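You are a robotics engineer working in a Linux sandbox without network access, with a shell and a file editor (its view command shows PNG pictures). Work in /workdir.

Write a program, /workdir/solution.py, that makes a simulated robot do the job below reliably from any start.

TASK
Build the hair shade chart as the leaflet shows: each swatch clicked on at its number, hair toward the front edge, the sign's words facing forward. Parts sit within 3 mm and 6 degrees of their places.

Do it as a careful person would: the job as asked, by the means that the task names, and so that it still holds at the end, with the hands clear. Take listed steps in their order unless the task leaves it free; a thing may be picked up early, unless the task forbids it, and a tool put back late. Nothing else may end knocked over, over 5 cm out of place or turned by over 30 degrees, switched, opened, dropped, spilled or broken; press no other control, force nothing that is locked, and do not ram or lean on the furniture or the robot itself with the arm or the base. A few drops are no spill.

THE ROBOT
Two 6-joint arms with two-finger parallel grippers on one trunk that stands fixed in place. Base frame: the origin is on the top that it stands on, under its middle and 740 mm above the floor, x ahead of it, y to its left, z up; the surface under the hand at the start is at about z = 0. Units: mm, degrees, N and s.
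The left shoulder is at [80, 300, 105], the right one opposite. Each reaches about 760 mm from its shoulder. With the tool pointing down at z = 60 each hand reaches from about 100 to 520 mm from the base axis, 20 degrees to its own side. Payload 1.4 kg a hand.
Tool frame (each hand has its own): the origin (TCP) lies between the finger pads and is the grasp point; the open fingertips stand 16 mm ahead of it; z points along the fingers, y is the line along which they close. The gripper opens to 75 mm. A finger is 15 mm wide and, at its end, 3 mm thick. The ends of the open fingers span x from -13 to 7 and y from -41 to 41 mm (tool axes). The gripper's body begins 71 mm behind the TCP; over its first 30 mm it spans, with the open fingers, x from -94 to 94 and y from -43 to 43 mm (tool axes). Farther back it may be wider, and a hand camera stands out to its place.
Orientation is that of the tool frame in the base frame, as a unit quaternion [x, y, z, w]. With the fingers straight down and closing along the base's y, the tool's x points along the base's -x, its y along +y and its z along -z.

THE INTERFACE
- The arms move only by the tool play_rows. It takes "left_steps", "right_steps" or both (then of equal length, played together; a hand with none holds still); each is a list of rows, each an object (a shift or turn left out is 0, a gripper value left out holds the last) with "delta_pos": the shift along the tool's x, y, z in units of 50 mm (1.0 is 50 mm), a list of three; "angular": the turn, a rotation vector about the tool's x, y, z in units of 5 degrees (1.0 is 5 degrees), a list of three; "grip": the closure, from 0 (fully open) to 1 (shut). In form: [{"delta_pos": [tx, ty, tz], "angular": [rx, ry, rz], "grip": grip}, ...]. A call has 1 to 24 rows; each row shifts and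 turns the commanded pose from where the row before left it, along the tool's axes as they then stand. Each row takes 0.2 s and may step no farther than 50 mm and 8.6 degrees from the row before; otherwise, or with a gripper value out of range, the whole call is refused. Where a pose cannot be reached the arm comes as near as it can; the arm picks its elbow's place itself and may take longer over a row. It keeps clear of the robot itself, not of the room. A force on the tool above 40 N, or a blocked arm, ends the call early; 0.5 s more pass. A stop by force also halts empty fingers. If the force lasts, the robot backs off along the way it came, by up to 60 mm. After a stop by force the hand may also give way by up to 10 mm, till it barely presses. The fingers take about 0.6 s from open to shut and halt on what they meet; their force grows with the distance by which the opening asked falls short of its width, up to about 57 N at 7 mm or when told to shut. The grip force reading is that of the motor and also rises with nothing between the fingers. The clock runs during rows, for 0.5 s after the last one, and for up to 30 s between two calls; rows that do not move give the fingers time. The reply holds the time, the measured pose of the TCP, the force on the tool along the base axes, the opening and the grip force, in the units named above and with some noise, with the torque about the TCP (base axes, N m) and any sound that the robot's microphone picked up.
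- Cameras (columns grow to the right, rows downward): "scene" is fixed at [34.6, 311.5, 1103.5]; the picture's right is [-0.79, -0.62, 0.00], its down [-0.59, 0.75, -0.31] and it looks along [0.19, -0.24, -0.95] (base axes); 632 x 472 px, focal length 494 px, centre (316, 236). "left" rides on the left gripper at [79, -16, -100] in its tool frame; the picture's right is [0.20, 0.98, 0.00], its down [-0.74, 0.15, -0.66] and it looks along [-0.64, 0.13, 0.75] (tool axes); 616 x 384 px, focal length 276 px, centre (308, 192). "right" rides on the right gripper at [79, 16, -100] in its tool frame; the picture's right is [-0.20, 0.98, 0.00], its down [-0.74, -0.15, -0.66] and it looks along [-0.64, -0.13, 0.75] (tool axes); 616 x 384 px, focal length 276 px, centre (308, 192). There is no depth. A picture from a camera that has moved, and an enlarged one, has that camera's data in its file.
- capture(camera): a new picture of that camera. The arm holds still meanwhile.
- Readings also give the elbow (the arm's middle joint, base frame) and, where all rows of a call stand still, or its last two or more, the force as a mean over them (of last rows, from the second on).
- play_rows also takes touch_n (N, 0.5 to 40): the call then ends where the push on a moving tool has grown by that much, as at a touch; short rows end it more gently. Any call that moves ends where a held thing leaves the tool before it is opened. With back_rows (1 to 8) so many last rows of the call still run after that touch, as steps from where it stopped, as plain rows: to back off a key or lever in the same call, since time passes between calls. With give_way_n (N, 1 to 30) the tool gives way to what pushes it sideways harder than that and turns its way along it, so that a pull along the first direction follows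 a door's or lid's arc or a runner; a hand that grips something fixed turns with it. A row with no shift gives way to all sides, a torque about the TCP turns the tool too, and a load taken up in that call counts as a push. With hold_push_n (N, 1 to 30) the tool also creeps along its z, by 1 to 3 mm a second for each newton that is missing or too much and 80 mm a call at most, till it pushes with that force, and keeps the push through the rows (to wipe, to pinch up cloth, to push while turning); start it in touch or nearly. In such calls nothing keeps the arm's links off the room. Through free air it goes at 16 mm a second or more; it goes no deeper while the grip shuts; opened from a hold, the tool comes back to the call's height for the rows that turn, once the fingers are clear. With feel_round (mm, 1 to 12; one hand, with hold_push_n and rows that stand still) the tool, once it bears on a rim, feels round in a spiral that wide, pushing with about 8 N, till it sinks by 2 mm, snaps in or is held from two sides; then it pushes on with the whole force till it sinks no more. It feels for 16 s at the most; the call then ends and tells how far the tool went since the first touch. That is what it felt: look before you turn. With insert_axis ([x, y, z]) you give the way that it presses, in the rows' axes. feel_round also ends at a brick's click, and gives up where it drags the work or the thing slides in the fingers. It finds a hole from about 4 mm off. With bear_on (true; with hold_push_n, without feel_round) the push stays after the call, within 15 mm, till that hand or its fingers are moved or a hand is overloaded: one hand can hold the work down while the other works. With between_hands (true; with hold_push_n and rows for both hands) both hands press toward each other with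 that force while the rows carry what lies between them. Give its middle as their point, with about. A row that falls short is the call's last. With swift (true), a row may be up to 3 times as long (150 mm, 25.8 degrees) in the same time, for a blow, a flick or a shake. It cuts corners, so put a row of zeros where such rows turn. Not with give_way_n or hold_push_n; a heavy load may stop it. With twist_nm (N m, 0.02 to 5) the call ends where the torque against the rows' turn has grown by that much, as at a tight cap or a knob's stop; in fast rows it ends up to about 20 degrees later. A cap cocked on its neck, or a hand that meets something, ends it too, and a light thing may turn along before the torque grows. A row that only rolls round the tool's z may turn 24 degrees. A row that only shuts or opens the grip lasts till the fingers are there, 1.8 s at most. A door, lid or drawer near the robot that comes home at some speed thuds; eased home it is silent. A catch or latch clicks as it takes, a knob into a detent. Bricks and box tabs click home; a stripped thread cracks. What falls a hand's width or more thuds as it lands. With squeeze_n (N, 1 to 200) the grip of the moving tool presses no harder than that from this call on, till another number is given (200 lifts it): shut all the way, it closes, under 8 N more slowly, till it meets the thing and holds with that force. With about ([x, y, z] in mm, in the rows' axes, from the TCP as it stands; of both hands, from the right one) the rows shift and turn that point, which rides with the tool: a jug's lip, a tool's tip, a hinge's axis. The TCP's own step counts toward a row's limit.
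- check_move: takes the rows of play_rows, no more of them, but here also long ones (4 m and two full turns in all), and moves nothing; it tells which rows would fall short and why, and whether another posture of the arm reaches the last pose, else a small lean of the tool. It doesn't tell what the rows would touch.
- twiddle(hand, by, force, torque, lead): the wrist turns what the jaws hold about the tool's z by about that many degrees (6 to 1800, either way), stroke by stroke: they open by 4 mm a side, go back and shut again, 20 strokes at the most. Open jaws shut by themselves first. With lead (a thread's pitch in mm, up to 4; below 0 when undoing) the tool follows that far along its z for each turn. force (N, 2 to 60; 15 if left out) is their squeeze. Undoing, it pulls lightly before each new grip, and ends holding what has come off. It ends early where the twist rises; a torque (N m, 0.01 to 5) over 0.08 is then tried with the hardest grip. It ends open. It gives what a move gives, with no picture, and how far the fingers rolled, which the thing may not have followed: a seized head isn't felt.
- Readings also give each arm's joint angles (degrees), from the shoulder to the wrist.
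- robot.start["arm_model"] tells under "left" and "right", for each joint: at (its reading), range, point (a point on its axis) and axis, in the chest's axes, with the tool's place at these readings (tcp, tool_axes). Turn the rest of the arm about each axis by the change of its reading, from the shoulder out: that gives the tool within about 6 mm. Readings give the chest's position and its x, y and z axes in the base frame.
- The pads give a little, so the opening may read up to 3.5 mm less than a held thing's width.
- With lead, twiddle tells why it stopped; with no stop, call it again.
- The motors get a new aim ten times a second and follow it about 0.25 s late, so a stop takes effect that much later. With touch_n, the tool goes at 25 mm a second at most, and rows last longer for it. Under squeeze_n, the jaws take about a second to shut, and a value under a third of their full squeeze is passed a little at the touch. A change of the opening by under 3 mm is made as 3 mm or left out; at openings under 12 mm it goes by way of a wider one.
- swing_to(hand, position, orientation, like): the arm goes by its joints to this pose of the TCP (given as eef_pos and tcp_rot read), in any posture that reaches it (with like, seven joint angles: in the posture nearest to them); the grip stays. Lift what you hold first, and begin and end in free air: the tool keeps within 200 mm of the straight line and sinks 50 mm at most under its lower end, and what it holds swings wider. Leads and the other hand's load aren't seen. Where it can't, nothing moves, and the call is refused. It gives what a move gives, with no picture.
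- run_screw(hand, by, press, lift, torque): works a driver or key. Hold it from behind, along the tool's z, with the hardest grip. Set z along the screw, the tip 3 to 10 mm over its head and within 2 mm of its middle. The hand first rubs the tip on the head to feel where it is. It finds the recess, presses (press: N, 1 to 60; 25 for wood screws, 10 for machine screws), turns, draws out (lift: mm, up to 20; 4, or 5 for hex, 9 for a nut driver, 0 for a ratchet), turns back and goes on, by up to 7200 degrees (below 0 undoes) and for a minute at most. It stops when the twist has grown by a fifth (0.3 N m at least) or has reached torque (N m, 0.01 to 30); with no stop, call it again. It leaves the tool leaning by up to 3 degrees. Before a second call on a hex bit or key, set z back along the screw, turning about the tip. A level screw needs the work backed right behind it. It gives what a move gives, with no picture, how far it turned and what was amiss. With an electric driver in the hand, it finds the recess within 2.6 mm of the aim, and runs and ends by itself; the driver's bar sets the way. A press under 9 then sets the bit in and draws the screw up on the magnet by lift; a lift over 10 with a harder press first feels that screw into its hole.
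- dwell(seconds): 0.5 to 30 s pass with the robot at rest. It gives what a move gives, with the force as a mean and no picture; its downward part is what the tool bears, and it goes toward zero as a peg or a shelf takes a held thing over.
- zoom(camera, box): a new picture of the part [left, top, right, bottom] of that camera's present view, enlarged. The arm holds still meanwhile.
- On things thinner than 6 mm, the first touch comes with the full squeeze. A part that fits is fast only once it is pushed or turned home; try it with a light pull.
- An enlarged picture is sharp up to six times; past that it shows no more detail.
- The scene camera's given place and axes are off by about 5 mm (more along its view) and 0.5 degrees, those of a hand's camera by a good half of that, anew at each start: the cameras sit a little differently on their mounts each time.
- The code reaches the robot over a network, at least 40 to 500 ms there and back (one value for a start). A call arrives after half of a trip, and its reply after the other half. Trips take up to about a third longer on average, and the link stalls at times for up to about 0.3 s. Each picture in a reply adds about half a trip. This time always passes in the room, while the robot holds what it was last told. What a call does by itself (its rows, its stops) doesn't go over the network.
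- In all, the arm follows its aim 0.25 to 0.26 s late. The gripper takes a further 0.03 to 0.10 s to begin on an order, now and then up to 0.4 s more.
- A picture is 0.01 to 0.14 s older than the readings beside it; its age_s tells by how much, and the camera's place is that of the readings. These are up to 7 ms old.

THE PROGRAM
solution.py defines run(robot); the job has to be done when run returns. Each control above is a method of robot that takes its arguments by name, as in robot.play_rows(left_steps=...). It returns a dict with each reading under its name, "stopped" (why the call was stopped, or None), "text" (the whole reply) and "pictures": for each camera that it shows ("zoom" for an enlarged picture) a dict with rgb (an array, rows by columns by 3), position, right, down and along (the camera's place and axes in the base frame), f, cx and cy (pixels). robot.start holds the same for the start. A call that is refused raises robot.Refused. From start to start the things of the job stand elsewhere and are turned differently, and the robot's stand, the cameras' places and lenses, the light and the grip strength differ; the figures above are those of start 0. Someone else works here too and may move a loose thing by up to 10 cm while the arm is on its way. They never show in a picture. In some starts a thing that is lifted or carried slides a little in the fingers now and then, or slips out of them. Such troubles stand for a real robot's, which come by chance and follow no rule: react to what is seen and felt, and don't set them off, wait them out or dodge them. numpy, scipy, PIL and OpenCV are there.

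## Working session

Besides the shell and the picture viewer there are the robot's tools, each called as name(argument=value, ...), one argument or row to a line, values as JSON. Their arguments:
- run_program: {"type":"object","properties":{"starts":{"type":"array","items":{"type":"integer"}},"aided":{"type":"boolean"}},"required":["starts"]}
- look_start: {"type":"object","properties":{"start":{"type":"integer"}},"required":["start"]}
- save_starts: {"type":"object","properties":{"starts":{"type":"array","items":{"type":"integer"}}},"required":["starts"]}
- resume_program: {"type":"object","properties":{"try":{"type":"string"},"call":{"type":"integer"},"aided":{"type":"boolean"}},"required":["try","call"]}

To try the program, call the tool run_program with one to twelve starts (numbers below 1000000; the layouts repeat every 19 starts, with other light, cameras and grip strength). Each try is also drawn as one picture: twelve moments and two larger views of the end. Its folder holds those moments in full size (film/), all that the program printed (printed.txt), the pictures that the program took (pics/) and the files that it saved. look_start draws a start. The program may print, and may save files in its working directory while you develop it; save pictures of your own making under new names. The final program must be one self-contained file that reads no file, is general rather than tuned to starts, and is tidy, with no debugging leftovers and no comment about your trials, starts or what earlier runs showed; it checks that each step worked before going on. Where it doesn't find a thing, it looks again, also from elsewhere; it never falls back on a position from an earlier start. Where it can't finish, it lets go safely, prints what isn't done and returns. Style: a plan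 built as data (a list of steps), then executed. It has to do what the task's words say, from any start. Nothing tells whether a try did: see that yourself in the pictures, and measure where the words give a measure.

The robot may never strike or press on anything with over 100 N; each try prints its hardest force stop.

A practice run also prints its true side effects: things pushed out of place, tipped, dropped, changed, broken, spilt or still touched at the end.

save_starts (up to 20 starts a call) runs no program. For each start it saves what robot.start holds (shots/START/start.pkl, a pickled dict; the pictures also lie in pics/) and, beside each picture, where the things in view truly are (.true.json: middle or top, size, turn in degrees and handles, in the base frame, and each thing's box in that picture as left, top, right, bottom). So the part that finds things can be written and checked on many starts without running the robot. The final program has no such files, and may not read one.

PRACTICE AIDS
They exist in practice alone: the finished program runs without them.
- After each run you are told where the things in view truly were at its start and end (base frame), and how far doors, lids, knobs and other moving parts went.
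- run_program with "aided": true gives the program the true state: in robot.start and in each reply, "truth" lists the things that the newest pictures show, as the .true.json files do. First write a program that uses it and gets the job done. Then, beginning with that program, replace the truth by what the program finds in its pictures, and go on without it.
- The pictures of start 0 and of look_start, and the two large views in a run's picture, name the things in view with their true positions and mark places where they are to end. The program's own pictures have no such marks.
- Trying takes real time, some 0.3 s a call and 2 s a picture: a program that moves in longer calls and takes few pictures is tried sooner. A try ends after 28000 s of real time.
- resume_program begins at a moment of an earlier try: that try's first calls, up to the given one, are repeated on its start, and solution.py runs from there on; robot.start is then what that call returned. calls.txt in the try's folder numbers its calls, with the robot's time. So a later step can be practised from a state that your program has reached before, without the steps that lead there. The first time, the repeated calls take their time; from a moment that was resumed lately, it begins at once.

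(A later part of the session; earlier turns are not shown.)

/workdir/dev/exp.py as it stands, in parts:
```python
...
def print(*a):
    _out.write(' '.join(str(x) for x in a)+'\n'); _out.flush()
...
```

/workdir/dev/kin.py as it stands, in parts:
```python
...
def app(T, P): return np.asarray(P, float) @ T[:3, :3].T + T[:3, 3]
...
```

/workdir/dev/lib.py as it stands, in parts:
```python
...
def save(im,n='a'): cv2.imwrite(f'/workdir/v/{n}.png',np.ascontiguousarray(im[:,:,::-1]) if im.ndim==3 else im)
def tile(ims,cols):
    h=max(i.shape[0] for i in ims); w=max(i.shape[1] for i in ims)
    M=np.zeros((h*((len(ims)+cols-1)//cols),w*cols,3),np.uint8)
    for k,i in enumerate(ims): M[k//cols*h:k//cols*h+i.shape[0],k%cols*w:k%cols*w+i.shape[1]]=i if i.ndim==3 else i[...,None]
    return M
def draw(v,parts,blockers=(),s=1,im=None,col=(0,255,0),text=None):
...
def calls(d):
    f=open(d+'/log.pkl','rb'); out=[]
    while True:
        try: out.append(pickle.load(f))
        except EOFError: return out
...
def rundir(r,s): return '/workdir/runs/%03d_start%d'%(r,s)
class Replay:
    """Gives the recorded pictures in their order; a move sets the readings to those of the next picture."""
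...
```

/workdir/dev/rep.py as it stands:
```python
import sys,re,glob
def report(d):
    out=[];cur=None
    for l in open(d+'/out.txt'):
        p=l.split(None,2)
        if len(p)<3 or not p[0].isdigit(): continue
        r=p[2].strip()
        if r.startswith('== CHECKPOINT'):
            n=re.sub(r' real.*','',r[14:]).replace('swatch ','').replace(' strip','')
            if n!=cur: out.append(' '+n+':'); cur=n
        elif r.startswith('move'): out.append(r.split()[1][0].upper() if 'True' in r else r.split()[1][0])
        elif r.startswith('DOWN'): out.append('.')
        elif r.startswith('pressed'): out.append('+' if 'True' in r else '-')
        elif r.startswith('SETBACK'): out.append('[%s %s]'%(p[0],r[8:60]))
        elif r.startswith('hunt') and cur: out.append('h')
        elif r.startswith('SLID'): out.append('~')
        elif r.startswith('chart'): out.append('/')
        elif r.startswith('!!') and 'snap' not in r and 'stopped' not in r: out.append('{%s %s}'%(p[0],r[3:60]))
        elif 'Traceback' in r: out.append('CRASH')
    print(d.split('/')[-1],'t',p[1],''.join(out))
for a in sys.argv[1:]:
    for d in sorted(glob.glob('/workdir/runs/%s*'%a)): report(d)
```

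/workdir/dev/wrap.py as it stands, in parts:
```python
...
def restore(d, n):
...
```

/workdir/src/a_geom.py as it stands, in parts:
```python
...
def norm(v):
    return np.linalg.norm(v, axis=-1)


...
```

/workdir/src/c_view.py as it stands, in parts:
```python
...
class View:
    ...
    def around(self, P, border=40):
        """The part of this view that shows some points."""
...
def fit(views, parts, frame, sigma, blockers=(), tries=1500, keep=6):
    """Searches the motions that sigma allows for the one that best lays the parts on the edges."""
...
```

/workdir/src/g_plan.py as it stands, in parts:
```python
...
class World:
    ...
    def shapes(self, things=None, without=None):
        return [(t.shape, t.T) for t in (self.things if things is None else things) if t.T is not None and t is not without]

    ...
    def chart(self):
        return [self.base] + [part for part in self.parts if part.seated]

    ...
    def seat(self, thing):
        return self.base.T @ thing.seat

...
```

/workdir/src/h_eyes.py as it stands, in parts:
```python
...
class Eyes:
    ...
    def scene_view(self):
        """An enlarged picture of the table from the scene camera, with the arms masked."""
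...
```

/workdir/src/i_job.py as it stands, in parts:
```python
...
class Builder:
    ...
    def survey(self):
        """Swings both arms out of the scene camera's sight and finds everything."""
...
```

run_program(
  starts=[440044,220022,119,124,132,123],
)

```text
start 440044: the program ran to its end; ended at 355 s after 210 calls; force stops 0; side effects: none; picture: runs/029_start440044/film.png
truly, at the start (base frame, mm): chart base middle [345.0, 85.0, 15.0], turned -94.0 degrees; sign post middle [439.0, -223.0, 41.0], turned 103.0 degrees; sign post middle [331.0, -359.0, 41.0], turned 45.0 degrees; chart sign middle [470.0, -240.0, 37.0], turned -90.0 degrees; fashion shade strip middle [335.0, 380.0, 16.0], turned -90.0 degrees; natural shade strip middle [227.0, 380.0, 16.0], turned -90.0 degrees; warm shade strip middle [443.0, 380.0, 16.0], turned -90.0 degrees; hair swatch middle [299.0, -291.0, 14.0], turned -90.0 degrees; hair swatch middle [385.0, -238.0, 14.0], turned -90.0 degrees; hair swatch middle [213.0, -185.0, 14.0], turned -90.0 degrees; hair swatch middle [299.0, -132.0, 14.0], turned -90.0 degrees; hair swatch middle [385.0, -132.0, 14.0], turned -90.0 degrees; hair swatch middle [213.0, -291.0, 14.0], turned -90.0 degrees; hair swatch middle [303.0, -196.0, 14.0], turned 96.0 degrees; hair swatch middle [299.0, -238.0, 14.0], turned -90.0 degrees; hair swatch middle [213.0, -238.0, 14.0], turned -90.0 degrees
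truly, at the end (base frame, mm): chart base middle [345.0, 85.0, 15.0], turned -94.0 degrees; sign post middle [439.0, -223.0, 41.0], turned 103.0 degrees; sign post middle [331.0, -359.0, 41.0], turned 45.0 degrees; chart sign middle [470.0, -240.0, 37.0], turned -90.0 degrees; fashion shade strip middle [241.0, 93.0, 26.0], turned -94.0 degrees; natural shade strip middle [409.0, 80.0, 26.0], turned -94.0 degrees; warm shade strip middle [325.0, 87.0, 26.0], turned -94.0 degrees; hair swatch middle [299.0, -291.0, 14.0], turned -90.0 degrees; hair swatch middle [385.0, -238.0, 14.0], turned -90.0 degrees; hair swatch middle [213.0, -185.0, 14.0], turned -90.0 degrees; hair swatch middle [299.0, -132.0, 14.0], turned -90.0 degrees; hair swatch middle [213.0, -291.0, 14.0], turned -90.0 degrees; hair swatch middle [303.0, -196.0, 14.0], turned 96.0 degrees; hair swatch middle [299.0, -238.0, 14.0], turned -90.0 degrees; hair swatch middle [213.0, -238.0, 14.0], turned -90.0 degrees; hair swatch middle [385.0, -291.0, 14.0], turned -90.0 degrees
Setback: the base is not to be seen
Setback: the base is not to be seen
Setback: the base is not to be seen
Setback: the base is not to be seen
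Setback: the base is not to be seen
Setback: the base is not to be seen
Not done: swatch 1.0, swatch 4.0, swatch 7.0, swatch 10.0, swatch 5.6, swatch 6.4, swatch 8.3, swatch 9.5, swatch V2, swatch B1, swatch T3, swatch S1, left post, right post, sign

start 220022: the program ran to its end; ended at 1042 s after 495 calls; force stops 0; side effects: none; picture: runs/029_start220022/film.png
truly, at the start (base frame, mm): chart base middle [330.0, 70.0, 15.0], turned -90.0 degrees; sign post middle [539.0, -335.0, 9.0], turned -57.0 degrees; sign post middle [330.0, -373.0, 41.0], turned 97.0 degrees; chart sign middle [470.0, -240.0, 37.0], turned -90.0 degrees; fashion shade strip middle [332.0, 336.0, 16.0], turned 95.0 degrees; natural shade strip middle [227.0, 380.0, 16.0], turned -90.0 degrees; warm shade strip middle [443.0, 380.0, 16.0], turned -90.0 degrees; hair swatch middle [299.0, -291.0, 14.0], turned -90.0 degrees; hair swatch middle [385.0, -238.0, 14.0], turned -90.0 degrees; hair swatch middle [385.0, -132.0, 14.0], turned -90.0 degrees; hair swatch middle [213.0, -291.0, 14.0], turned -90.0 degrees; hair swatch middle [299.0, -185.0, 14.0], turned -90.0 degrees; hair swatch middle [299.0, -238.0, 14.0], turned -90.0 degrees; hair swatch middle [213.0, -238.0, 14.0], turned -90.0 degrees; hair swatch middle [388.0, -291.0, 14.0], turned 66.0 degrees; hair swatch middle [213.0, -132.0, 14.0], turned -90.0 degrees
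truly, at the end (base frame, mm): chart base middle [330.0, 70.0, 15.0], turned -90.0 degrees; sign post middle [458.0, 170.0, 51.0], turned -90.0 degrees; sign post middle [458.0, -30.0, 51.0], turned 90.0 degrees; chart sign middle [458.0, 69.0, 63.0], turned -90.0 degrees; fashion shade strip middle [226.0, 69.0, 26.0], turned -90.0 degrees; natural shade strip middle [394.0, 70.0, 26.0], turned -90.0 degrees; warm shade strip middle [309.0, 70.0, 26.0], turned -90.0 degrees; hair swatch middle [387.0, 148.0, 29.0], turned -90.0 degrees; hair swatch middle [387.0, 96.0, 29.0], turned -90.0 degrees; hair swatch middle [387.0, 44.0, 29.0], turned -91.0 degrees; hair swatch middle [387.0, -8.0, 29.0], turned -89.0 degrees; hair swatch middle [302.0, 148.0, 29.0], turned -91.0 degrees; hair swatch middle [302.0, 96.0, 29.0], turned -90.0 degrees; hair swatch middle [302.0, 44.0, 29.0], turned -91.0 degrees; hair swatch middle [302.0, -8.0, 29.0], turned -90.0 degrees; hair swatch middle [218.0, 147.0, 29.0], turned -90.0 degrees
The shade chart is built.

start 119: the program ran to its end; ended at 1154 s after 543 calls; force stops 1, the hardest at 40 N; side effects: none; picture: runs/029_start119/film.png
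truly, at the start (base frame, mm): chart base middle [341.0, 60.0, 15.0], turned -91.0 degrees; sign post middle [439.0, -156.0, 41.0], turned 57.0 degrees; sign post middle [437.0, -364.0, 41.0], turned 176.0 degrees; chart sign middle [470.0, -240.0, 37.0], turned -90.0 degrees; fashion shade strip middle [339.0, 383.0, 16.0], turned -91.0 degrees; natural shade strip middle [231.0, 386.0, 16.0], turned -91.0 degrees; warm shade strip middle [447.0, 461.0, 16.0], turned 95.0 degrees; hair swatch middle [299.0, -291.0, 14.0], turned -90.0 degrees; hair swatch middle [385.0, -238.0, 14.0], turned -90.0 degrees; hair swatch middle [385.0, -132.0, 14.0], turned -90.0 degrees; hair swatch middle [213.0, -291.0, 14.0], turned -90.0 degrees; hair swatch middle [299.0, -185.0, 14.0], turned -90.0 degrees; hair swatch middle [299.0, -238.0, 14.0], turned -90.0 degrees; hair swatch middle [213.0, -238.0, 14.0], turned -90.0 degrees; hair swatch middle [385.0, -291.0, 14.0], turned -90.0 degrees; hair swatch middle [213.0, -132.0, 14.0], turned -90.0 degrees
truly, at the end (base frame, mm): chart base middle [341.0, 60.0, 15.0], turned -91.0 degrees; sign post middle [468.0, -42.0, 51.0], turned 89.0 degrees; sign post middle [470.0, 158.0, 51.0], turned -91.0 degrees; chart sign middle [469.0, 57.0, 63.0], turned -91.0 degrees; fashion shade strip middle [237.0, 61.0, 26.0], turned -91.0 degrees; natural shade strip middle [406.0, 60.0, 26.0], turned -91.0 degrees; warm shade strip middle [321.0, 60.0, 26.0], turned -91.0 degrees; hair swatch middle [400.0, 138.0, 29.0], turned -90.0 degrees; hair swatch middle [399.0, 86.0, 29.0], turned -92.0 degrees; hair swatch middle [398.0, 34.0, 29.0], turned -91.0 degrees; hair swatch middle [398.0, -18.0, 29.0], turned -91.0 degrees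; hair swatch middle [315.0, 138.0, 29.0], turned -91.0 degrees; hair swatch middle [314.0, 86.0, 29.0], turned -91.0 degrees; hair swatch middle [313.0, 34.0, 29.0], turned -91.0 degrees; hair swatch middle [313.0, -18.0, 29.0], turned -91.0 degrees; hair swatch middle [231.0, 139.0, 29.0], turned -91.0 degrees
Setback: stopped in row 1 (right hand): the force on the tool passed its limit at 40 N (the readings are from after the stop); the commanded pose is now the measured one
Setback: stopped in row 6 (right hand): the held thing left the tool; the commanded pose is now the measured one
The shade chart is built.

start 124: the program ran to its end; ended at 1088 s after 521 calls; force stops 0; side effects: none; picture: runs/029_start124/film.png
truly, at the start (base frame, mm): chart base middle [355.0, 52.0, 15.0], turned -90.0 degrees; sign post middle [480.0, -422.0, 9.0], turned -138.0 degrees; sign post middle [297.0, -339.0, 41.0], turned -136.0 degrees; chart sign middle [470.0, -240.0, 37.0], turned -90.0 degrees; fashion shade strip middle [336.0, 373.0, 16.0], turned -90.0 degrees; natural shade strip middle [228.0, 373.0, 16.0], turned -90.0 degrees; warm shade strip middle [471.0, 428.0, 16.0], turned -85.0 degrees; hair swatch middle [299.0, -291.0, 14.0], turned -90.0 degrees; hair swatch middle [385.0, -238.0, 14.0], turned -90.0 degrees; hair swatch middle [213.0, -185.0, 14.0], turned -90.0 degrees; hair swatch middle [299.0, -132.0, 14.0], turned -90.0 degrees; hair swatch middle [385.0, -132.0, 14.0], turned -90.0 degrees; hair swatch middle [213.0, -291.0, 14.0], turned -90.0 degrees; hair swatch middle [299.0, -185.0, 14.0], turned -90.0 degrees; hair swatch middle [299.0, -238.0, 14.0], turned -90.0 degrees; hair swatch middle [213.0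, -238.0, 14.0], turned -90.0 degrees
truly, at the end (base frame, mm): chart base middle [355.0, 52.0, 15.0], turned -90.0 degrees; sign post middle [482.0, -49.0, 51.0], turned 90.0 degrees; sign post middle [484.0, 151.0, 51.0], turned -90.0 degrees; chart sign middle [483.0, 50.0, 63.0], turned -90.0 degrees; fashion shade strip middle [251.0, 52.0, 26.0], turned -90.0 degrees; natural shade strip middle [419.0, 51.0, 26.0], turned -90.0 degrees; warm shade strip middle [334.0, 52.0, 26.0], turned -90.0 degrees; hair swatch middle [412.0, 129.0, 29.0], turned -91.0 degrees; hair swatch middle [412.0, 77.0, 29.0], turned -91.0 degrees; hair swatch middle [411.0, 26.0, 29.0], turned -92.0 degrees; hair swatch middle [411.0, -27.0, 29.0], turned -90.0 degrees; hair swatch middle [327.0, 130.0, 29.0], turned -90.0 degrees; hair swatch middle [327.0, 78.0, 29.0], turned -91.0 degrees; hair swatch middle [327.0, 26.0, 29.0], turned -89.0 degrees; hair swatch middle [327.0, -26.0, 29.0], turned -90.0 degrees; hair swatch middle [243.0, 131.0, 29.0], turned -91.0 degrees
The shade chart is built.

start 132: the program ran to its end; ended at 763 s after 348 calls; force stops 0; side effects: none; picture: runs/029_start132/film.png
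truly, at the start (base frame, mm): chart base middle [346.0, 69.0, 15.0], turned -89.0 degrees; sign post middle [435.0, -369.0, 41.0], turned 44.0 degrees; sign post middle [349.0, -328.0, 41.0], turned -82.0 degrees; chart sign middle [470.0, -240.0, 37.0], turned -90.0 degrees; fashion shade strip middle [335.0, 380.0, 16.0], turned -90.0 degrees; natural shade strip middle [227.0, 380.0, 16.0], turned -90.0 degrees; warm shade strip middle [443.0, 380.0, 16.0], turned -90.0 degrees; hair swatch middle [299.0, -291.0, 14.0], turned -90.0 degrees; hair swatch middle [385.0, -238.0, 14.0], turned -90.0 degrees; hair swatch middle [213.0, -185.0, 14.0], turned -90.0 degrees; hair swatch middle [299.0, -132.0, 14.0], turned -90.0 degrees; hair swatch middle [385.0, -132.0, 14.0], turned -90.0 degrees; hair swatch middle [213.0, -291.0, 14.0], turned -90.0 degrees; hair swatch middle [299.0, -185.0, 14.0], turned -90.0 degrees; hair swatch middle [299.0, -238.0, 14.0], turned -90.0 degrees; hair swatch middle [213.0, -238.0, 14.0], turned -90.0 degrees
truly, at the end (base frame, mm): chart base middle [346.0, 69.0, 15.0], turned -89.0 degrees; sign post middle [435.0, -369.0, 41.0], turned 44.0 degrees; sign post middle [119.0, -420.0, 35.0], turned -70.0 degrees; chart sign middle [470.0, -240.0, 37.0], turned -90.0 degrees; fashion shade strip middle [241.0, 66.0, 26.0], turned -88.0 degrees; natural shade strip middle [409.0, 70.0, 26.0], turned -89.0 degrees; warm shade strip middle [325.0, 68.0, 26.0], turned -89.0 degrees; hair swatch middle [401.0, 148.0, 29.0], turned -89.0 degrees; hair swatch middle [402.0, 96.0, 29.0], turned -90.0 degrees; hair swatch middle [403.0, 44.0, 29.0], turned -89.0 degrees; hair swatch middle [404.0, -8.0, 29.0], turned -88.0 degrees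; hair swatch middle [316.0, 146.0, 29.0], turned -89.0 degrees; hair swatch middle [244.0, -295.0, 14.0], turned -70.0 degrees; hair swatch middle [299.0, -185.0, 14.0], turned -90.0 degrees; hair swatch middle [299.0, -238.0, 14.0], turned -90.0 degrees; hair swatch middle [213.0, -238.0, 14.0], turned -90.0 degrees
Setback: the arm fell short
Setback: the arm fell short
Setback: the arm fell short
Setback: the arm fell short
Setback: swing_to was refused: it found no way there; nothing moved
Setback: swing_to was refused: it found no way there; nothing moved
Setback: swing_to was refused: it found no way there; nothing moved
Setback: swing_to was refused: it found no way there; nothing moved
Setback: swing_to was refused: it found no way there; nothing moved
Setback: swing_to was refused: it found no way there; nothing moved
Setback: swing_to was refused: it found no way there; nothing moved
Setback: swing_to was refused: it found no way there; nothing moved
Setback: swing_to was refused: it found no way there; nothing moved
Not done: swatch 6.4, swatch 8.3, swatch 9.5, swatch V2, swatch B1, swatch T3, swatch S1, left post, right post, sign

start 123: the program ran to its end; ended at 373 s after 229 calls; force stops 0; side effects: none; picture: runs/029_start123/film.png
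truly, at the start (base frame, mm): chart base middle [295.0, 102.0, 15.0], turned -91.0 degrees; sign post middle [392.0, -221.0, 41.0], turned 139.0 degrees; sign post middle [172.0, -356.0, 35.0], turned -62.0 degrees; chart sign middle [420.0, -190.0, 37.0], turned -90.0 degrees; fashion shade strip middle [285.0, 430.0, 16.0], turned -90.0 degrees; natural shade strip middle [177.0, 430.0, 16.0], turned -90.0 degrees; warm shade strip middle [393.0, 430.0, 16.0], turned -90.0 degrees; hair swatch middle [240.0, -263.0, 14.0], turned -44.0 degrees; hair swatch middle [335.0, -188.0, 14.0], turned -90.0 degrees; hair swatch middle [163.0, -135.0, 14.0], turned -90.0 degrees; hair swatch middle [249.0, -82.0, 14.0], turned -90.0 degrees; hair swatch middle [343.0, -83.0, 14.0], turned -127.0 degrees; hair swatch middle [166.0, -242.0, 14.0], turned 67.0 degrees; hair swatch middle [249.0, -135.0, 14.0], turned -90.0 degrees; hair swatch middle [249.0, -188.0, 14.0], turned -90.0 degrees; hair swatch middle [163.0, -188.0, 14.0], turned -90.0 degrees
truly, at the end (base frame, mm): chart base middle [295.0, 102.0, 15.0], turned -91.0 degrees; sign post middle [392.0, -221.0, 41.0], turned 139.0 degrees; sign post middle [172.0, -356.0, 35.0], turned -62.0 degrees; chart sign middle [420.0, -190.0, 37.0], turned -90.0 degrees; fashion shade strip middle [191.0, 105.0, 26.0], turned -91.0 degrees; natural shade strip middle [359.0, 100.0, 26.0], turned -91.0 degrees; warm shade strip middle [275.0, 103.0, 26.0], turned -91.0 degrees; hair swatch middle [240.0, -263.0, 14.0], turned -44.0 degrees; hair swatch middle [335.0, -188.0, 14.0], turned -90.0 degrees; hair swatch middle [163.0, -135.0, 14.0], turned -90.0 degrees; hair swatch middle [249.0, -82.0, 14.0], turned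 -90.0 degrees; hair swatch middle [343.0, -83.0, 14.0], turned -127.0 degrees; hair swatch middle [166.0, -242.0, 14.0], turned 67.0 degrees; hair swatch middle [249.0, -135.0, 14.0], turned -90.0 degrees; hair swatch middle [249.0, -188.0, 14.0], turned -90.0 degrees; hair swatch middle [163.0, -188.0, 14.0], turned -90.0 degrees
Setback: the base is not to be seen
Setback: the base is not to be seen
Setback: the base is not to be seen
Setback: the base is not to be seen
Setback: the base is not to be seen
Setback: the base is not to be seen
Not done: swatch 1.0, swatch 4.0, swatch 7.0, swatch 10.0, swatch 5.6, swatch 6.4, swatch 8.3, swatch 9.5, swatch V2, swatch B1, swatch T3, swatch S1, left post, right post, sign
```

```bash
cd /workdir; python dev/rep.py 029 | cut -c1-900; for s in 440044 123; do echo == $s; grep -E "chart|find|level|SETBACK" runs/029_start$s/out.txt | head -14| cut -c1-200; done; grep -h " chart " runs/0{20,22,23,29}*/out.txt | awk '{print $(NF-1)}' | sort | uniq -c | tr '\n' ' '
```

```text
029_start119 t 1154  natural:L. warm:L. fashion:L./ 1.0:r[115 stopped in row 1 (right hand): the force on the tool]/rL.+ 4.0:R....+ 7.0:R.+ 10.0:R.+/ 5.6:rR.+ 6.4:rR.+ 8.3:R.+ 9.5:R./ V2:r[342 stopped in row 6 (right hand): the held thing left t]/hrR.+ B1:R.+ T3:R.+ S1:R.+/ left post:rL. right post:R./ sign:R../ end:
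029_start123 t 373  natural:L. warm:L. fashion:L./[127 the base is not to be seen]/[147 the base is not to be seen]/[167 the base is not to be seen]/[187 the base is not to be seen]/[207 the base is not to be seen]/[227 the base is not to be seen] end:
029_start124 t 1088  natural:L. warm:L. fashion:L./ 1.0:rL.+ 4.0:R.+ 7.0:R.+ 10.0:R.+/ 5.6:R.+ 6.4:rrR.+ 8.3:R.+ 9.5:R.+/ V2:rR.+ B1:R.+ T3:R.+ S1:R.+/ left post:rL. right post:rrR./ sign:R../ end:
029_start132 t 759  natural:L... warm:L. fashion:L./ 1.0:rrhrL.+ 4.0:R.+ 7.0:R.+ 10.0:R.+/ 5.6:R.+ 6.4:R[240 the arm fell short]/R[262 the arm fell short]/rR[294 the arm fell short]/rrR[338 the arm fell short][339 swing_to was refused: it found no way there; nothing][339 swing_to was refused: it found no way there; nothing][339 swing_to was refused: it found no way there; nothing][339 swing_to was refused: it found no way there; nothing][339 swing_to was refused: it found no way there; nothing][339 swing_to was refused: it found no way there; nothing][339 swing_to was refused: it found no way there; nothing][339 swing_to was refused: it found no way there; nothing][339 swing_to was refused: it found no way there; nothing] end:
029_start220022 t 1042  natural:L. warm:L. fashion:L./ 1.0:rL.+ 4.0:R.+ 7.0:R.+ 10.0:R.+/h 5.6:rR..+ 6.4:rR.+ 8.3:R.+ 9.5:R.+/ V2:rR.+ B1:R~.+ T3:R.+ S1:R.+/ left post:rrL. right post:R./ sign:R../ end:
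029_start440044 t 354  natural:L. warm:L. fashion:L./[123 the base is not to be seen]/[140 the base is not to be seen]/[157 the base is not to be seen]/[174 the base is not to be seen]/[191 the base is not to be seen]/[208 the base is not to be seen] end:
== 440044
15 14   find base [330.63 63.61 -0. ] -3 0 [ 0.52 0.42 0.85 -0.16]
15 14   level [ 0. -0. -2.05 0.09 0.2 0. ]
15 14   find base [334.66 63.7 -0. ] -3 0 [ 0.53 0.45 0.85 -0.12]
15 14   find leaflet [523.96 40.43 1.5 ] 1 60 [ 0.42 0.39 1. -0.04]
15 14   find left tray [236.29 356.21 0. ] 1 0 [ 0.34 0.46 0.74 -0.15]
15 14   find right tray [ 332.12 -247.62 0. ] 1 0 [0.47 0.6 1. 0.12]
62 108   find left tray [319.46 358.02 -0. ] 1 0 [0.33 0.69 0.62 0.07]
121 213   chart [ 0.39 0.52 -0. -0. 0. -0.2 ] 0.39 2138
121 213   find base [334.64 63.83 -0. ] -3 0 [ 0.18 0.42 0.78 -0.5 ]
123 226 SETBACK the base is not to be seen
138 238   chart [ 0.37 0.55 -0. -0. 0. -0.22] 0.39 2138
138 238   find base [372.56 78.09 -0. ] 1 0 [ 0.27 0.34 0.41 -0.49]
140 252 SETBACK the base is not to be seen
155 264   chart [ 0.39 0.49 -0. -0. 0. -0.22] 0.39 2138
== 123
18 14   find base [289.31 110.34 0. ] -1 0 [0.85 0.47 0.91 0.22]
18 14   level [ 0. -0. 2.43 0.04 0.05 -0. ]
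18 14   find base [289.56 109.97 0. ] -1 0 [0.84 0.49 0.91 0.23]
18 14   find leaflet [461.48 124.83 1.5 ] 2 60 [ 0.35 0.46 0.9 -0.04]
18 14   find left tray [281. 433.83 0. ] 1 0 [ 0.47 0.47 0.98 -0.01]
18 14   find right tray [ 286.28 -181.63 0. ] 0 0 [0.53 0.5 1. 0.08]
125 217   chart [ 0.98 -0.11 -0. 0. 0. 0.03] 0.39 2026
125 217   find base [289.55 109.96 -0. ] -1 0 [ 0.28 0.51 0.85 -0.31]
127 232 SETBACK the base is not to be seen
145 245   chart [ 0.96 -0.1 -0. 0. 0. 0.04] 0.39 2026
145 245   find base [289.55 109.96 -0. ] -1 0 [ 0.28 0.51 0.85 -0.31]
147 260 SETBACK the base is not to be seen
165 273   chart [ 1.03 -0.1 -0. 0. 0. 0.02] 0.39 2026
165 273   find base [289.53 109.96 0. ] -1 0 [ 0.28 0.51 0.85 -0.31]
     11 0.39       1 0.4       4 0.57       3 0.58       1 0.59       3 0.6       3 0.61      12 0.62      21 0.63      13 0.64      19 0.65      31 0.66      22 0.67       5 0.68      25 0.69      22 0.7       4 0.71       8 0.72       6 0.73 
```

```bash
cd /workdir && n=$(grep -m1 SETBACK runs/029_start132/out.txt | cut -d' ' -f1); awk -v n=$n '$1>=n-12' runs/029_start132/out.txt | grep -v confirm | cut -c1-260 | head -70; echo; n=$(grep -m1 SETBACK runs/029_start119/out.txt | cut -d' ' -f1); awk -v n=$n '$1>=n-10 && $1<=n+25' runs/029_start119/out.txt | grep -v confirm | cut -c1-260
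```

```text
228 548   look right True [ 0.62 0.74 -0.36 0.06 0.32 0.12] sigma [1.56 1.54 1.42 0.37 0.38 0.37] 0.74 919
228 548   in hand swatch 5.6 [-0.76 -0.2 -0.93 -0.06 -0.05 -0.01] [0.21 0.8 0.26]
229 553    settle [ 1.48 -0.04 -0.16 0.07 0.18 -0.24] [-0.11 -0.07 0.03 -0.19 0.09 0.05] [-0. 0.04 -0.05 0.01 0.01 0.06]
230 553   look right True [ 0.1 -0. -0.39 0.05 0.19 0.06] sigma [1.16 1.16 1.16 0.31 0.31 0.3 ] 0.72 823
230 553   in hand swatch 5.6 [-0.73 -0.17 -0.68 -0.04 0.52 -0.02] [0.19 0.79 0.26]
230 553   aim [[-1.3 0.14 -1.14]]
231 556    settle [ 2. -0.27 2.71 0.22 0.11 -0.2 ] [-0.03 -0.26 -0.25 0.22 -0.02 0.04] [-0.04 0.01 -0.04 -0.05 0.04 0.08]
231 556   aim [[-0.37 -0.36 -3.38]]
232 560   DOWN [[0.64 0.09 0.73]] [-0.6 -1.1 -0.4]
235 563   look right True [-0.5 -0.47 0.46 0.08 0.03 0.02] sigma [1.09 1.09 1.09 0.29 0.29 0.29] 0.75 954
235 563   lying swatch 5.6 [-0.08 0.05 1.61 0.22 -2.56 -0.7 ] [0.64 0.85 0.53]
235 563   RESULT swatch 5.6 [ 0.31 0.07 1.62 0.15 -2.57 -0.7 ]
236 568    settle [ 0.59 -0.14 0.44 0.07 -0.04 0.13] [-0.04 0.07 -0.29 0.16 -0.09 -0.19] [-0.05 -0.09 -0.13 0.02 0.03 0.09]
237 572    !! {'heard': 'snap'}
237 572   pressed 24 True
237 572 == CHECKPOINT swatch 6.4 real 1203 cpu 81 rss 558
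237 572  move right 0.51 True  [348.76 95.54 20.2 ] 2 0 grip [ 0.13 0. -0.99] [-1. 0. 9.5]
239 576   look right False [ 0.5 0.06 -1.14 0.03 -0.02 0.08] sigma [1.66 1.64 1.42 0.39 0.39 0.37] 0.75 1068
239 576   lying swatch 6.4 [-0.22 0.09 0.28 -0.1 -0.55 -0.03] [0.77 0.91 0.53]
240 578 SETBACK the arm fell short
256 593   chart [-0.01 0.05 0. -0. -0. -0. ] 0.64 2555
258 610 == CHECKPOINT swatch 6.4 real 1272 cpu 85 rss 559
258 610  move right 1.22 True  [348.75 95.59 20.2 ] 2 0 grip [ 0.13 0. -0.99] [-1. 0. 9.5]
261 614   look right False [ 0.12 0.83 0.18 -0. 0.02 -0.14] sigma [1.18 1.18 1.17 0.32 0.32 0.31] 0.74 1077
261 614   lying swatch 6.4 [ 0. 0.04 0.08 -0.31 -0.37 -0.1 ] [0.78 0.89 0.55]
262 617 SETBACK the arm fell short
278 632   chart [ 0. 0. 0. -0. -0. -0.] 0.64 2555
280 649 == CHECKPOINT swatch 6.4 real 1328 cpu 89 rss 559
280 649  move right 1.76 False  [ 254. -292. 6.] 0 0 grip [-0.13 0. -0.99] [-1. 0. 9.5]
283 655   look right False [ 1.76 0.23 -0. -0.05 0.17 -0.18] sigma [1.33 1.28 1.25 0.34 0.34 0.33] 0.76 727
283 655   lying swatch 6.4 [ 0.11 -0.05 0.07 0. -0.15 -0.16] [0.81 0.92 0.57]
284 659    settle [ 0.31 0.1 -0.16 0.05 0.08 0.03] [-0.06 0. 0.02 -0.1 -0.04 -0.09] [0. 0. 0. 0. 0. 0.]
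285 661   width 18.5
288 664   look right False [ 0.3 -1.04 -0.08 -0.02 0.04 0.26] sigma [1.16 1.14 1.14 0.31 0.32 0.3 ] 0.78 587
288 664   in hand swatch 6.4 [-0.21 -0.23 0.78 0.02 -0.31 -0.09] [0.21 0.79 0.16]
291 670 == CHECKPOINT swatch 6.4 real 1362 cpu 92 rss 559
291 670  move right 1.61 True  [348.75 95.59 20.2 ] 2 0 grip [ 0.13 0. -0.99] [-4. 0. 9.5]
293 672   look right False [-0.1 0.05 0.29 0.04 -0. -0.15] sigma [1.06 1.07 1.07 0.28 0.29 0.28] 0.73 1064
293 672   lying swatch 6.4 [-0.46 -0.12 0.22 -0.07 -0.65 -0.19] [0.77 0.91 0.54]
294 675 SETBACK the arm fell short
312 693   chart [ 0. -0. 0. -0. -0. -0.] 0.64 2555
314 710 == CHECKPOINT swatch 6.4 real 1416 cpu 97 rss 559
314 710  move right 1.96 False  [ 265.28 -287.9 6. ] 20 0 grip [-0.13 0. -0.99] [-1. 0. 9.5]
317 717   look right False [ 0.53 0.13 -0.05 -0.08 0.05 -0.12] sigma [1.06 1.06 1.06 0.29 0.3 0.28] 0.79 715
317 717   lying swatch 6.4 [-0.06 -0.01 0.27 -0.07 -0.21 0.3 ] [0.81 0.89 0.57]
318 721    settle [ 1.42 -0.04 -0.17 0.03 0.26 0.04] [-0.01 0.08 -0.07 -0.27 -0.03 -0.05] [0. 0. 0. 0. 0. 0.]
319 723   width 18.5
322 727   look right False [ 0.05 0.09 -0.38 -0.04 0.46 -0.11] sigma [1.25 1.27 1.17 0.32 0.32 0.31] 0.77 632
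322 727   in hand swatch 6.4 [-0.15 -0.16 0.44 -0.01 -0.6 -0.04] [0.2 0.79 0.18]
325 733 == CHECKPOINT swatch 6.4 real 1456 cpu 100 rss 559
325 733  move right 1.96 False  [ 277.28 -287.9 6. ] 20 0 grip [-0.13 0. -0.99] [-1. 0. 9.5]
327 737   look right False [-0.08 -0.16 0.01 -0.17 0.23 0.13] sigma [1.11 1.13 1.09 0.3 0.3 0.28] 0.77 797
327 737   lying swatch 6.4 [-0.53 -0.22 0.07 -0.01 -0.54 -0.06] [0.81 0.9 0.58]
328 741    settle [-0.08 0.29 -0.13 0.07 -0.04 0.09] [-0.09 0.06 -0.02 0.01 -0.04 -0.18] [-0. 0.03 -0.03 -0.1 -0.01 -0.02]
329 743   width 18.5
332 747   look right False [ 0.12 0.19 -0.43 -0.09 0.37 0.09] sigma [1.08 1.09 1.06 0.29 0.29 0.28] 0.78 621
332 747   in hand swatch 6.4 [ 0.32 -0.07 0.56 0. -0.83 -0.02] [0.21 0.72 0.17]
335 753 == CHECKPOINT swatch 6.4 real 1489 cpu 104 rss 559
335 753  move right 1.23 True  [348.75 95.59 20.2 ] 2 0 grip [ 0.38 0. -0.92] [-1. 0. 9.5]
337 755   look right False [ 0.03 0.18 0.26 -0.02 0.28 0.22] sigma [1.45 1.44 1.31 0.36 0.37 0.35] 0.67 1667
337 755   lying swatch 6.4 [-0.91 -0.11 0.31 0.41 -0.43 -0.72] [0.74 0.87 0.49]
338 758 SETBACK the arm fell short
339 759 SETBACK swing_to was refused: it found no way there; nothing moved
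339 759 SETBACK swing_to was refused: it found no way there; nothing moved
339 759 SETBACK swing_to was refused: it found no way there; nothing moved
339 759 SETBACK swing_to was refused: it found no way there; nothing moved
339 759 SETBACK swing_to was refused: it found no way there; nothing moved
339 759 SETBACK swing_to was refused: it found no way there; nothing moved
339 759 SETBACK swing_to was refused: it found no way there; nothing moved
339 759 SETBACK swing_to was refused: it found no way there; nothing moved

108 235   chart [ 0.08 0.27 0. 0. -0. 0.11] 0.63 2061
110 247 == CHECKPOINT swatch 1.0 real 603 cpu 98 rss 413
110 247  move right 1.42 False  [157.28 -83.9 0. ] 20 0 grip [ 0.26 0. -0.97] [-1. 0. 9.5]
113 252   look right False [ 0.75 1.4 0.91 0.41 -0.12 -0.44] sigma [2.97 2.73 1.9 0.55 0.53 0.48] 0.71 1208
113 252   lying swatch 1.0 [-0.44 -0.05 0.52 -0.41 -0.45 -0.29] [0.69 0.89 0.56]
114 256    settle [ 0.77 -0.47 0.14 0.17 0.15 0.04] [-0. -0.02 -0.05 -0.09 -0.17 -0.04] [0. 0. 0. 0. 0. 0.]
115 258    !! {'stopped': 'stopped in row 1 (right hand): the force on the tool passed its limit at 40 N (the readings are from after the stop); the commanded pose is now the measured one'}
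115 258 SETBACK stopped in row 1 (right hand): the force on the tool passed its limit at 40 N (the readings are from after the stop); the commanded pose is now the measured one
131 274   chart [ 0.01 0. 0. 0. -0. 0. ] 0.62 2061
133 286 == CHECKPOINT swatch 1.0 real 673 cpu 104 rss 430
133 286  move right 1.76 False  [157.28 -83.9 0. ] 20 0 grip [ 0. 0. -1.] [-1. 0. 9.5]
136 292   look right False [ 1.33 0.75 -0.12 0.3 -0.04 0.1 ] sigma [2.04 1.99 1.67 0.46 0.47 0.44] 0.73 1048
136 292   lying swatch 1.0 [-0.28 0.05 0.23 -0.02 -0.23 -0.5 ] [0.74 0.9 0.6 ]
137 296    settle [-0. -0.5 0.42 0.14 0.07 0.3 ] [ 0.07 -0.11 0.01 0.02 -0.13 -0.23] [0. 0. 0. 0. 0. 0.]
138 297   width 18.5
```

```bash
cd /workdir && cat > dev/cl.py <<'EOF'
exec(open('/workdir/dev/lib.py').read())
d=rundir(int(sys.argv[1]),int(sys.argv[2])); h=sys.argv[3]
L=calls(d); C={n:e for n,_,_,e in L}; A={n:(nm,a) for n,nm,a,e in L}
o='left' if h=='right' else 'right'
for n in map(int,sys.argv[4:]):
    print('==',n,A[n][0],[(k,len(v)) for k,v in A[n][1].items()]); print(' | '.join(l for l in C[n]['text'].split('\n') if not l.startswith((o,'chest'))))
EOF
python dev/cl.py 29 132 right 238 240 262 284 294 338 339; python dev/cl.py 29 119 right 114 115 116 137 138
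```

```text
== 238 play_rows [('right_steps', 14)]
t: 575.7 | right_eef_pos: [230.4, -291.8, 57.3] | right_tcp_rot: [0.021, 0.996, 0.014, 0.088] | right_wrist_force: [0.9, 0.7, 0.8] | right_wrist_torque: [0.02, 0.0, -0.01] | right_gripper_width: 45.5 | right_gripper_force: 0.1 | right_joint angles: [0.6, -21.2, 0.0, 136.3, 54.8, 88.7, 3.2] | right_elbow: [-16.1, -300.9, 351.0] | right joints allow a turn about the tool's z of: [130.0, 0.0]
== 240 play_rows [('right_steps', 13)]
t: 578.2 | right_eef_pos: [231.1, -290.9, 47.4] | right_tcp_rot: [0.021, 0.995, 0.016, 0.092] | right_wrist_force: [0.1, -0.2, -0.2] | right_wrist_torque: [0.0, -0.03, 0.0] | right_gripper_width: 35.4 | right_gripper_force: 0.0 | right_joint angles: [0.7, -21.1, 0.0, 138.6, 51.9, 88.5, 3.2] | right_elbow: [-14.9, -301.0, 350.9] | right hand out of reach, approached as far as the arm can: row 3 (row 3: the arm would meet the robot's body; short by 9.0 mm and 0.0 degrees) | right joints allow a turn about the tool's z of: [120.0, 0.0]
== 262 play_rows [('right_steps', 13)]
t: 616.6 | right_eef_pos: [230.7, -290.1, 49.3] | right_tcp_rot: [0.018, 0.995, 0.014, 0.095] | right_wrist_force: [0.4, -0.7, 0.9] | right_wrist_torque: [-0.02, 0.01, -0.04] | right_gripper_width: 35.4 | right_gripper_force: 0.1 | right_joint angles: [1.3, -21.6, 0.0, 138.4, 52.2, 88.8, 3.5] | right_elbow: [-17.0, -301.9, 350.0] | right hand out of reach, approached as far as the arm can: row 3 (row 3: the arm would meet the robot's body; short by 11.0 mm and 0.0 degrees) | right joints allow a turn about the tool's z of: [120.0, 0.0]
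== 284 play_rows [('right_steps', 13)]
t: 659.1 | right_eef_pos: [230.8, -289.6, 24.9] | right_tcp_rot: [0.022, 0.999, 0.013, -0.037] | right_wrist_force: [-0.7, -0.1, -0.3] | right_wrist_torque: [-0.02, -0.03, 0.04] | right_gripper_width: 35.4 | right_gripper_force: 0.0 | right_joint angles: [0.9, -3.4, 0.0, 132.4, 55.3, 88.3, 3.5] | right_elbow: [63.8, -300.0, 368.9] | right joints allow a turn about the tool's z of: [120.0, -130.0]
== 294 play_rows [('right_steps', 13)]
t: 675.0 | right_eef_pos: [234.2, -291.7, 44.5] | right_tcp_rot: [0.018, 0.995, 0.015, 0.095] | right_wrist_force: [-0.1, -0.2, 1.0] | right_wrist_torque: [0.03, 0.01, 0.01] | right_gripper_width: 35.4 | right_gripper_force: 0.1 | right_joint angles: [0.6, -20.4, 0.0, 138.8, 50.8, 88.5, 2.7] | right_elbow: [-12.2, -300.8, 352.9] | right hand out of reach, approached as far as the arm can: row 3 (row 3: the arm would meet the robot's body; short by 7.0 mm and 0.0 degrees) | right joints allow a turn about the tool's z of: [130.0, 0.0]
== 338 play_rows [('right_steps', 13)]
t: 757.7 | right_eef_pos: [259.0, -289.9, 59.4] | right_tcp_rot: [-0.155, 0.965, 0.046, 0.208] | right_wrist_force: [-0.5, -0.2, 0.2] | right_wrist_torque: [0.02, 0.0, 0.04] | right_gripper_width: 35.4 | right_gripper_force: 0.0 | right_joint angles: [-1.0, -28.3, 0.0, 141.3, 44.0, 80.9, -17.3] | right_elbow: [-45.1, -298.0, 337.1] | right hand out of reach, approached as far as the arm can: row 1 (row 1: the arm would meet the robot's body; short by 4.0 mm and 1.0 degrees) | right joints allow a turn about the tool's z of: [0.0, -110.0]
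== 339 swing_to [('hand', 4), ('position', 3), ('orientation', 4), ('like', 7)]
t: 758.8 | right_eef_pos: [259.0, -289.9, 59.4] | right_tcp_rot: [-0.155, 0.965, 0.046, 0.208] | right_wrist_force: [-0.6, -0.3, -0.6] | right_wrist_torque: [0.04, -0.02, 0.01] | right_gripper_width: 35.4 | right_gripper_force: 0.1 | right_joint angles: [-1.0, -28.3, 0.0, 141.3, 44.0, 80.9, -17.3] | right_elbow: [-45.1, -298.0, 337.1]
== 114 play_rows [('right_steps', 13)]
t: 256.5 | right_eef_pos: [314.0, -290.2, 24.2] | right_tcp_rot: [0.01, 0.991, 0.006, 0.133] | right_wrist_force: [0.0, 0.1, -1.0] | right_wrist_torque: [0.0, 0.02, 0.01] | right_gripper_width: 35.0 | right_gripper_force: 0.1 | right_joint angles: [1.7, -3.9, 0.0, 131.3, 37.3, 89.9, 2.9] | right_elbow: [62.0, -299.9, 368.1] | right joints allow a turn about the tool's z of: [120.0, -130.0]
== 115 play_rows [('right_steps', 2)]
t: 257.5 | right_eef_pos: [315.3, -289.9, 25.9] | right_tcp_rot: [0.011, 0.991, 0.007, 0.136] | right_wrist_force: [0.3, -0.3, 0.4] | right_mean force: [-0.64, -0.09, 1.85] | right_wrist_torque: [0.02, -0.06, 0.01] | right_gripper_width: 18.6 | right_gripper_force: 54.1 | right_joint angles: [1.6, -4.1, 0.0, 131.0, 37.4, 89.8, 3.0] | right_elbow: [61.2, -299.9, 368.1] | right joints allow a turn about the tool's z of: [120.0, -130.0] | stops so far: 1, the hardest at 40 N | stopped in row 1 (right hand): the force on the tool passed its limit at 40 N (the readings are from after the stop); the commanded pose is now the measured one
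== 116 swing_to [('hand', 4), ('position', 3), ('orientation', 4), ('like', 7)]
t: 258.4 | right_eef_pos: [315.3, -290.0, 25.9] | right_tcp_rot: [0.011, 0.991, 0.007, 0.136] | right_wrist_force: [-0.3, -0.4, -0.6] | right_wrist_torque: [-0.03, 0.0, 0.0] | right_gripper_width: 18.6 | right_gripper_force: 53.5 | right_joint angles: [1.6, -4.1, 0.0, 131.0, 37.4, 89.9, 3.0] | right_elbow: [61.2, -299.9, 368.1] | stops so far: 1, the hardest at 40 N
== 137 play_rows [('right_steps', 13)]
t: 295.5 | right_eef_pos: [318.5, -289.7, 24.6] | right_tcp_rot: [0.016, 1.0, 0.004, 0.005] | right_wrist_force: [0.8, -0.4, 0.0] | right_wrist_torque: [-0.01, 0.04, 0.02] | right_gripper_width: 34.6 | right_gripper_force: 0.1 | right_joint angles: [1.4, 10.5, 0.0, 116.4, 52.5, 89.5, 3.2] | right_elbow: [127.9, -298.0, 365.0] | right joints allow a turn about the tool's z of: [120.0, -130.0] | stops so far: 1, the hardest at 40 N
== 138 play_rows [('right_steps', 2)]
t: 296.7 | right_eef_pos: [318.4, -289.6, 24.6] | right_tcp_rot: [0.013, 1.0, 0.004, 0.005] | right_wrist_force: [-0.3, 0.4, -0.3] | right_mean force: [0.01, -0.03, 0.12] | right_wrist_torque: [0.04, -0.01, 0.04] | right_gripper_width: 18.5 | right_gripper_force: 54.2 | right_joint angles: [1.5, 10.5, 0.0, 116.4, 52.5, 89.5, 3.0] | right_elbow: [127.9, -298.0, 365.0] | right joints allow a turn about the tool's z of: [120.0, -130.0] | stops so far: 1, the hardest at 40 N
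```

```bash
cd /workdir && python - <<'EOF'
import cv2,glob,numpy as np
ims=[cv2.imread(sorted(glob.glob(f'runs/029_start{s}/s*survey.jpg'))[0]) for s in (123,440044)]
ims=[cv2.resize(i,(760,int(760*i.shape[0]/i.shape[1])),interpolation=cv2.INTER_AREA) for i in ims]
h=max(i.shape[0] for i in ims)
cv2.imwrite('v/a.jpg',np.hstack([np.pad(i,((0,h-i.shape[0]),(0,0),(0,0))) for i in ims]))
EOF
grep -h "find base" runs/0{20,22,23,29}*/out.txt | awk '$1<30{print $NF}' | tr -d ']' | sort -n | tr '\n' ' '; grep -h "look " runs/029_start123/out.txt | awk '{print $(NF-1)}' | tr '\n' ' '; ls dev
```

```text
-0.17 -0.16 -0.13 -0.12                 0.08 0.09 0.12 0.14 0.2 0.21 0.22 0.22 0.23 0.23 0.25 0.25 0.27 0.28 0.31 0.32 0.36 0.37 0.38 0.38 0.38 0.39 0.39 0.39 0.41 0.43 0.43 0.45 0.67 0.49 0.59 0.67 0.83 0.55 0.61 0.62 0.6 0.64 0.68 0.58 0.58 0.59 0.5 0.75 0.75 0.77 0.64 0.74 0.73 0.75 a.py
calib.py
camT.pkl
cams.py
cl.py
cmd.py
cov.py
cov2.py
cov3.py
downs.py
e1.py
e2.py
e3.py
e4.py
ed.py
ex1.py
ex2.py
ex3.py
ex4.py
ex5.py
exp.py
f1.py
ih.py
j1.py
j2.py
kin.py
labels.pkl
lf.py
lf2.py
lib.py
lv.py
m.py
mc.py
mkprints.py
p1.py
p2.py
p3.py
par.sh
pl.py
po.py
prints.txt
r1.py
reach.py
rep.py
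rf.py
sg.py
sv.py
t1.py
t10.py
t11.py
t12.py
t13.py
t14.py
t15.py
t16.py
t17.py
t18.py
t2.py
t3.pkl
t3.py
t4.py
t5.py
t6.py
t7.py
t8.py
t9.py
top.py
vu.py
why.py
wrap.py
x1.py
x2.py
x3.py
x4.py
x5.py
x6.py
x7.py
x8.py
x9.py
```

View /workdir/v/a.jpg

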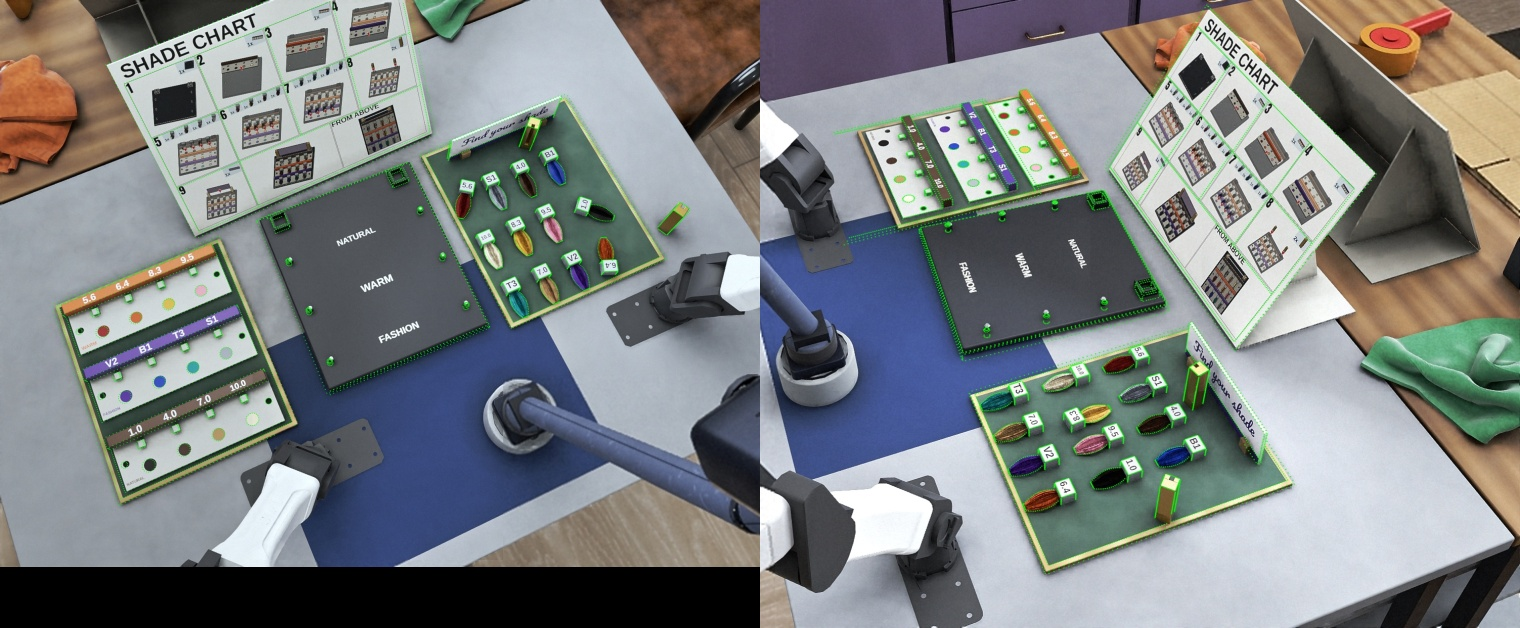

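```bash
cd /workdir && cat > dev/t19.py <<'EOF'
exec(open('/workdir/dev/lib.py').read())
ims=[]
for r,s,after in [(29,123,100),(29,440044,100),(29,124,90)]:
    d=rundir(r,s); cs=[int(os.path.basename(f)[1:5]) for f in glob.glob(d+'/c*.pkl')]; n=max(c for c in cs if c<after)
    b=restore(d,n); w=b.world; R=b.link.robot=Replay(d,s,n)
    while R.pics[0][1]!='scene': R.pics.pop(0)
    b.link.state=R.pics[0][2]
    for p in w.parts[:3]: p.T=w.seat(p); p.seated=True
    v=b.eyes.scene_view()
    for sg in ((3,3,0,0,0,1),(3,3,5,1,1,1)):
        f=fit([v],w.shapes(w.chart()),w.base.T,sg); print(s,f.twist,f.score,v.f/norm(v.T[:3,3]-w.base.T[:3,3]))
    c=v.around(app(w.base.T,w.base.shape.corners),5)
    ims.append(draw(c,w.shapes(w.chart()),text=str((r,s)),s=1.4))
save(tile(ims[:2],2))
EOF
python dev/t19.py
```

```text
123 [ 0.98 -0.11 -0.    0.    0.    0.03] 0.3901155210211643 1.6226403715792133
123 [  6.46  -3.54 -14.83  -0.12  -0.29   0.  ] 0.6478238305648919 1.6226403715792133
440044 [ 0.39  0.52 -0.   -0.    0.   -0.2 ] 0.3917927673952581 1.3578008465072602
440044 [ 3.94 12.62 -9.39 -1.09  0.04 -0.37] 0.6431824291362458 1.3578008465072602
124 [-0.4   0.01  0.   -0.   -0.   -0.07] 0.6162430750802489 1.216639973201212
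124 [-0.18 -0.19 -0.44 -0.18 -0.15 -0.08] 0.6208916835115719 1.216639973201212
```

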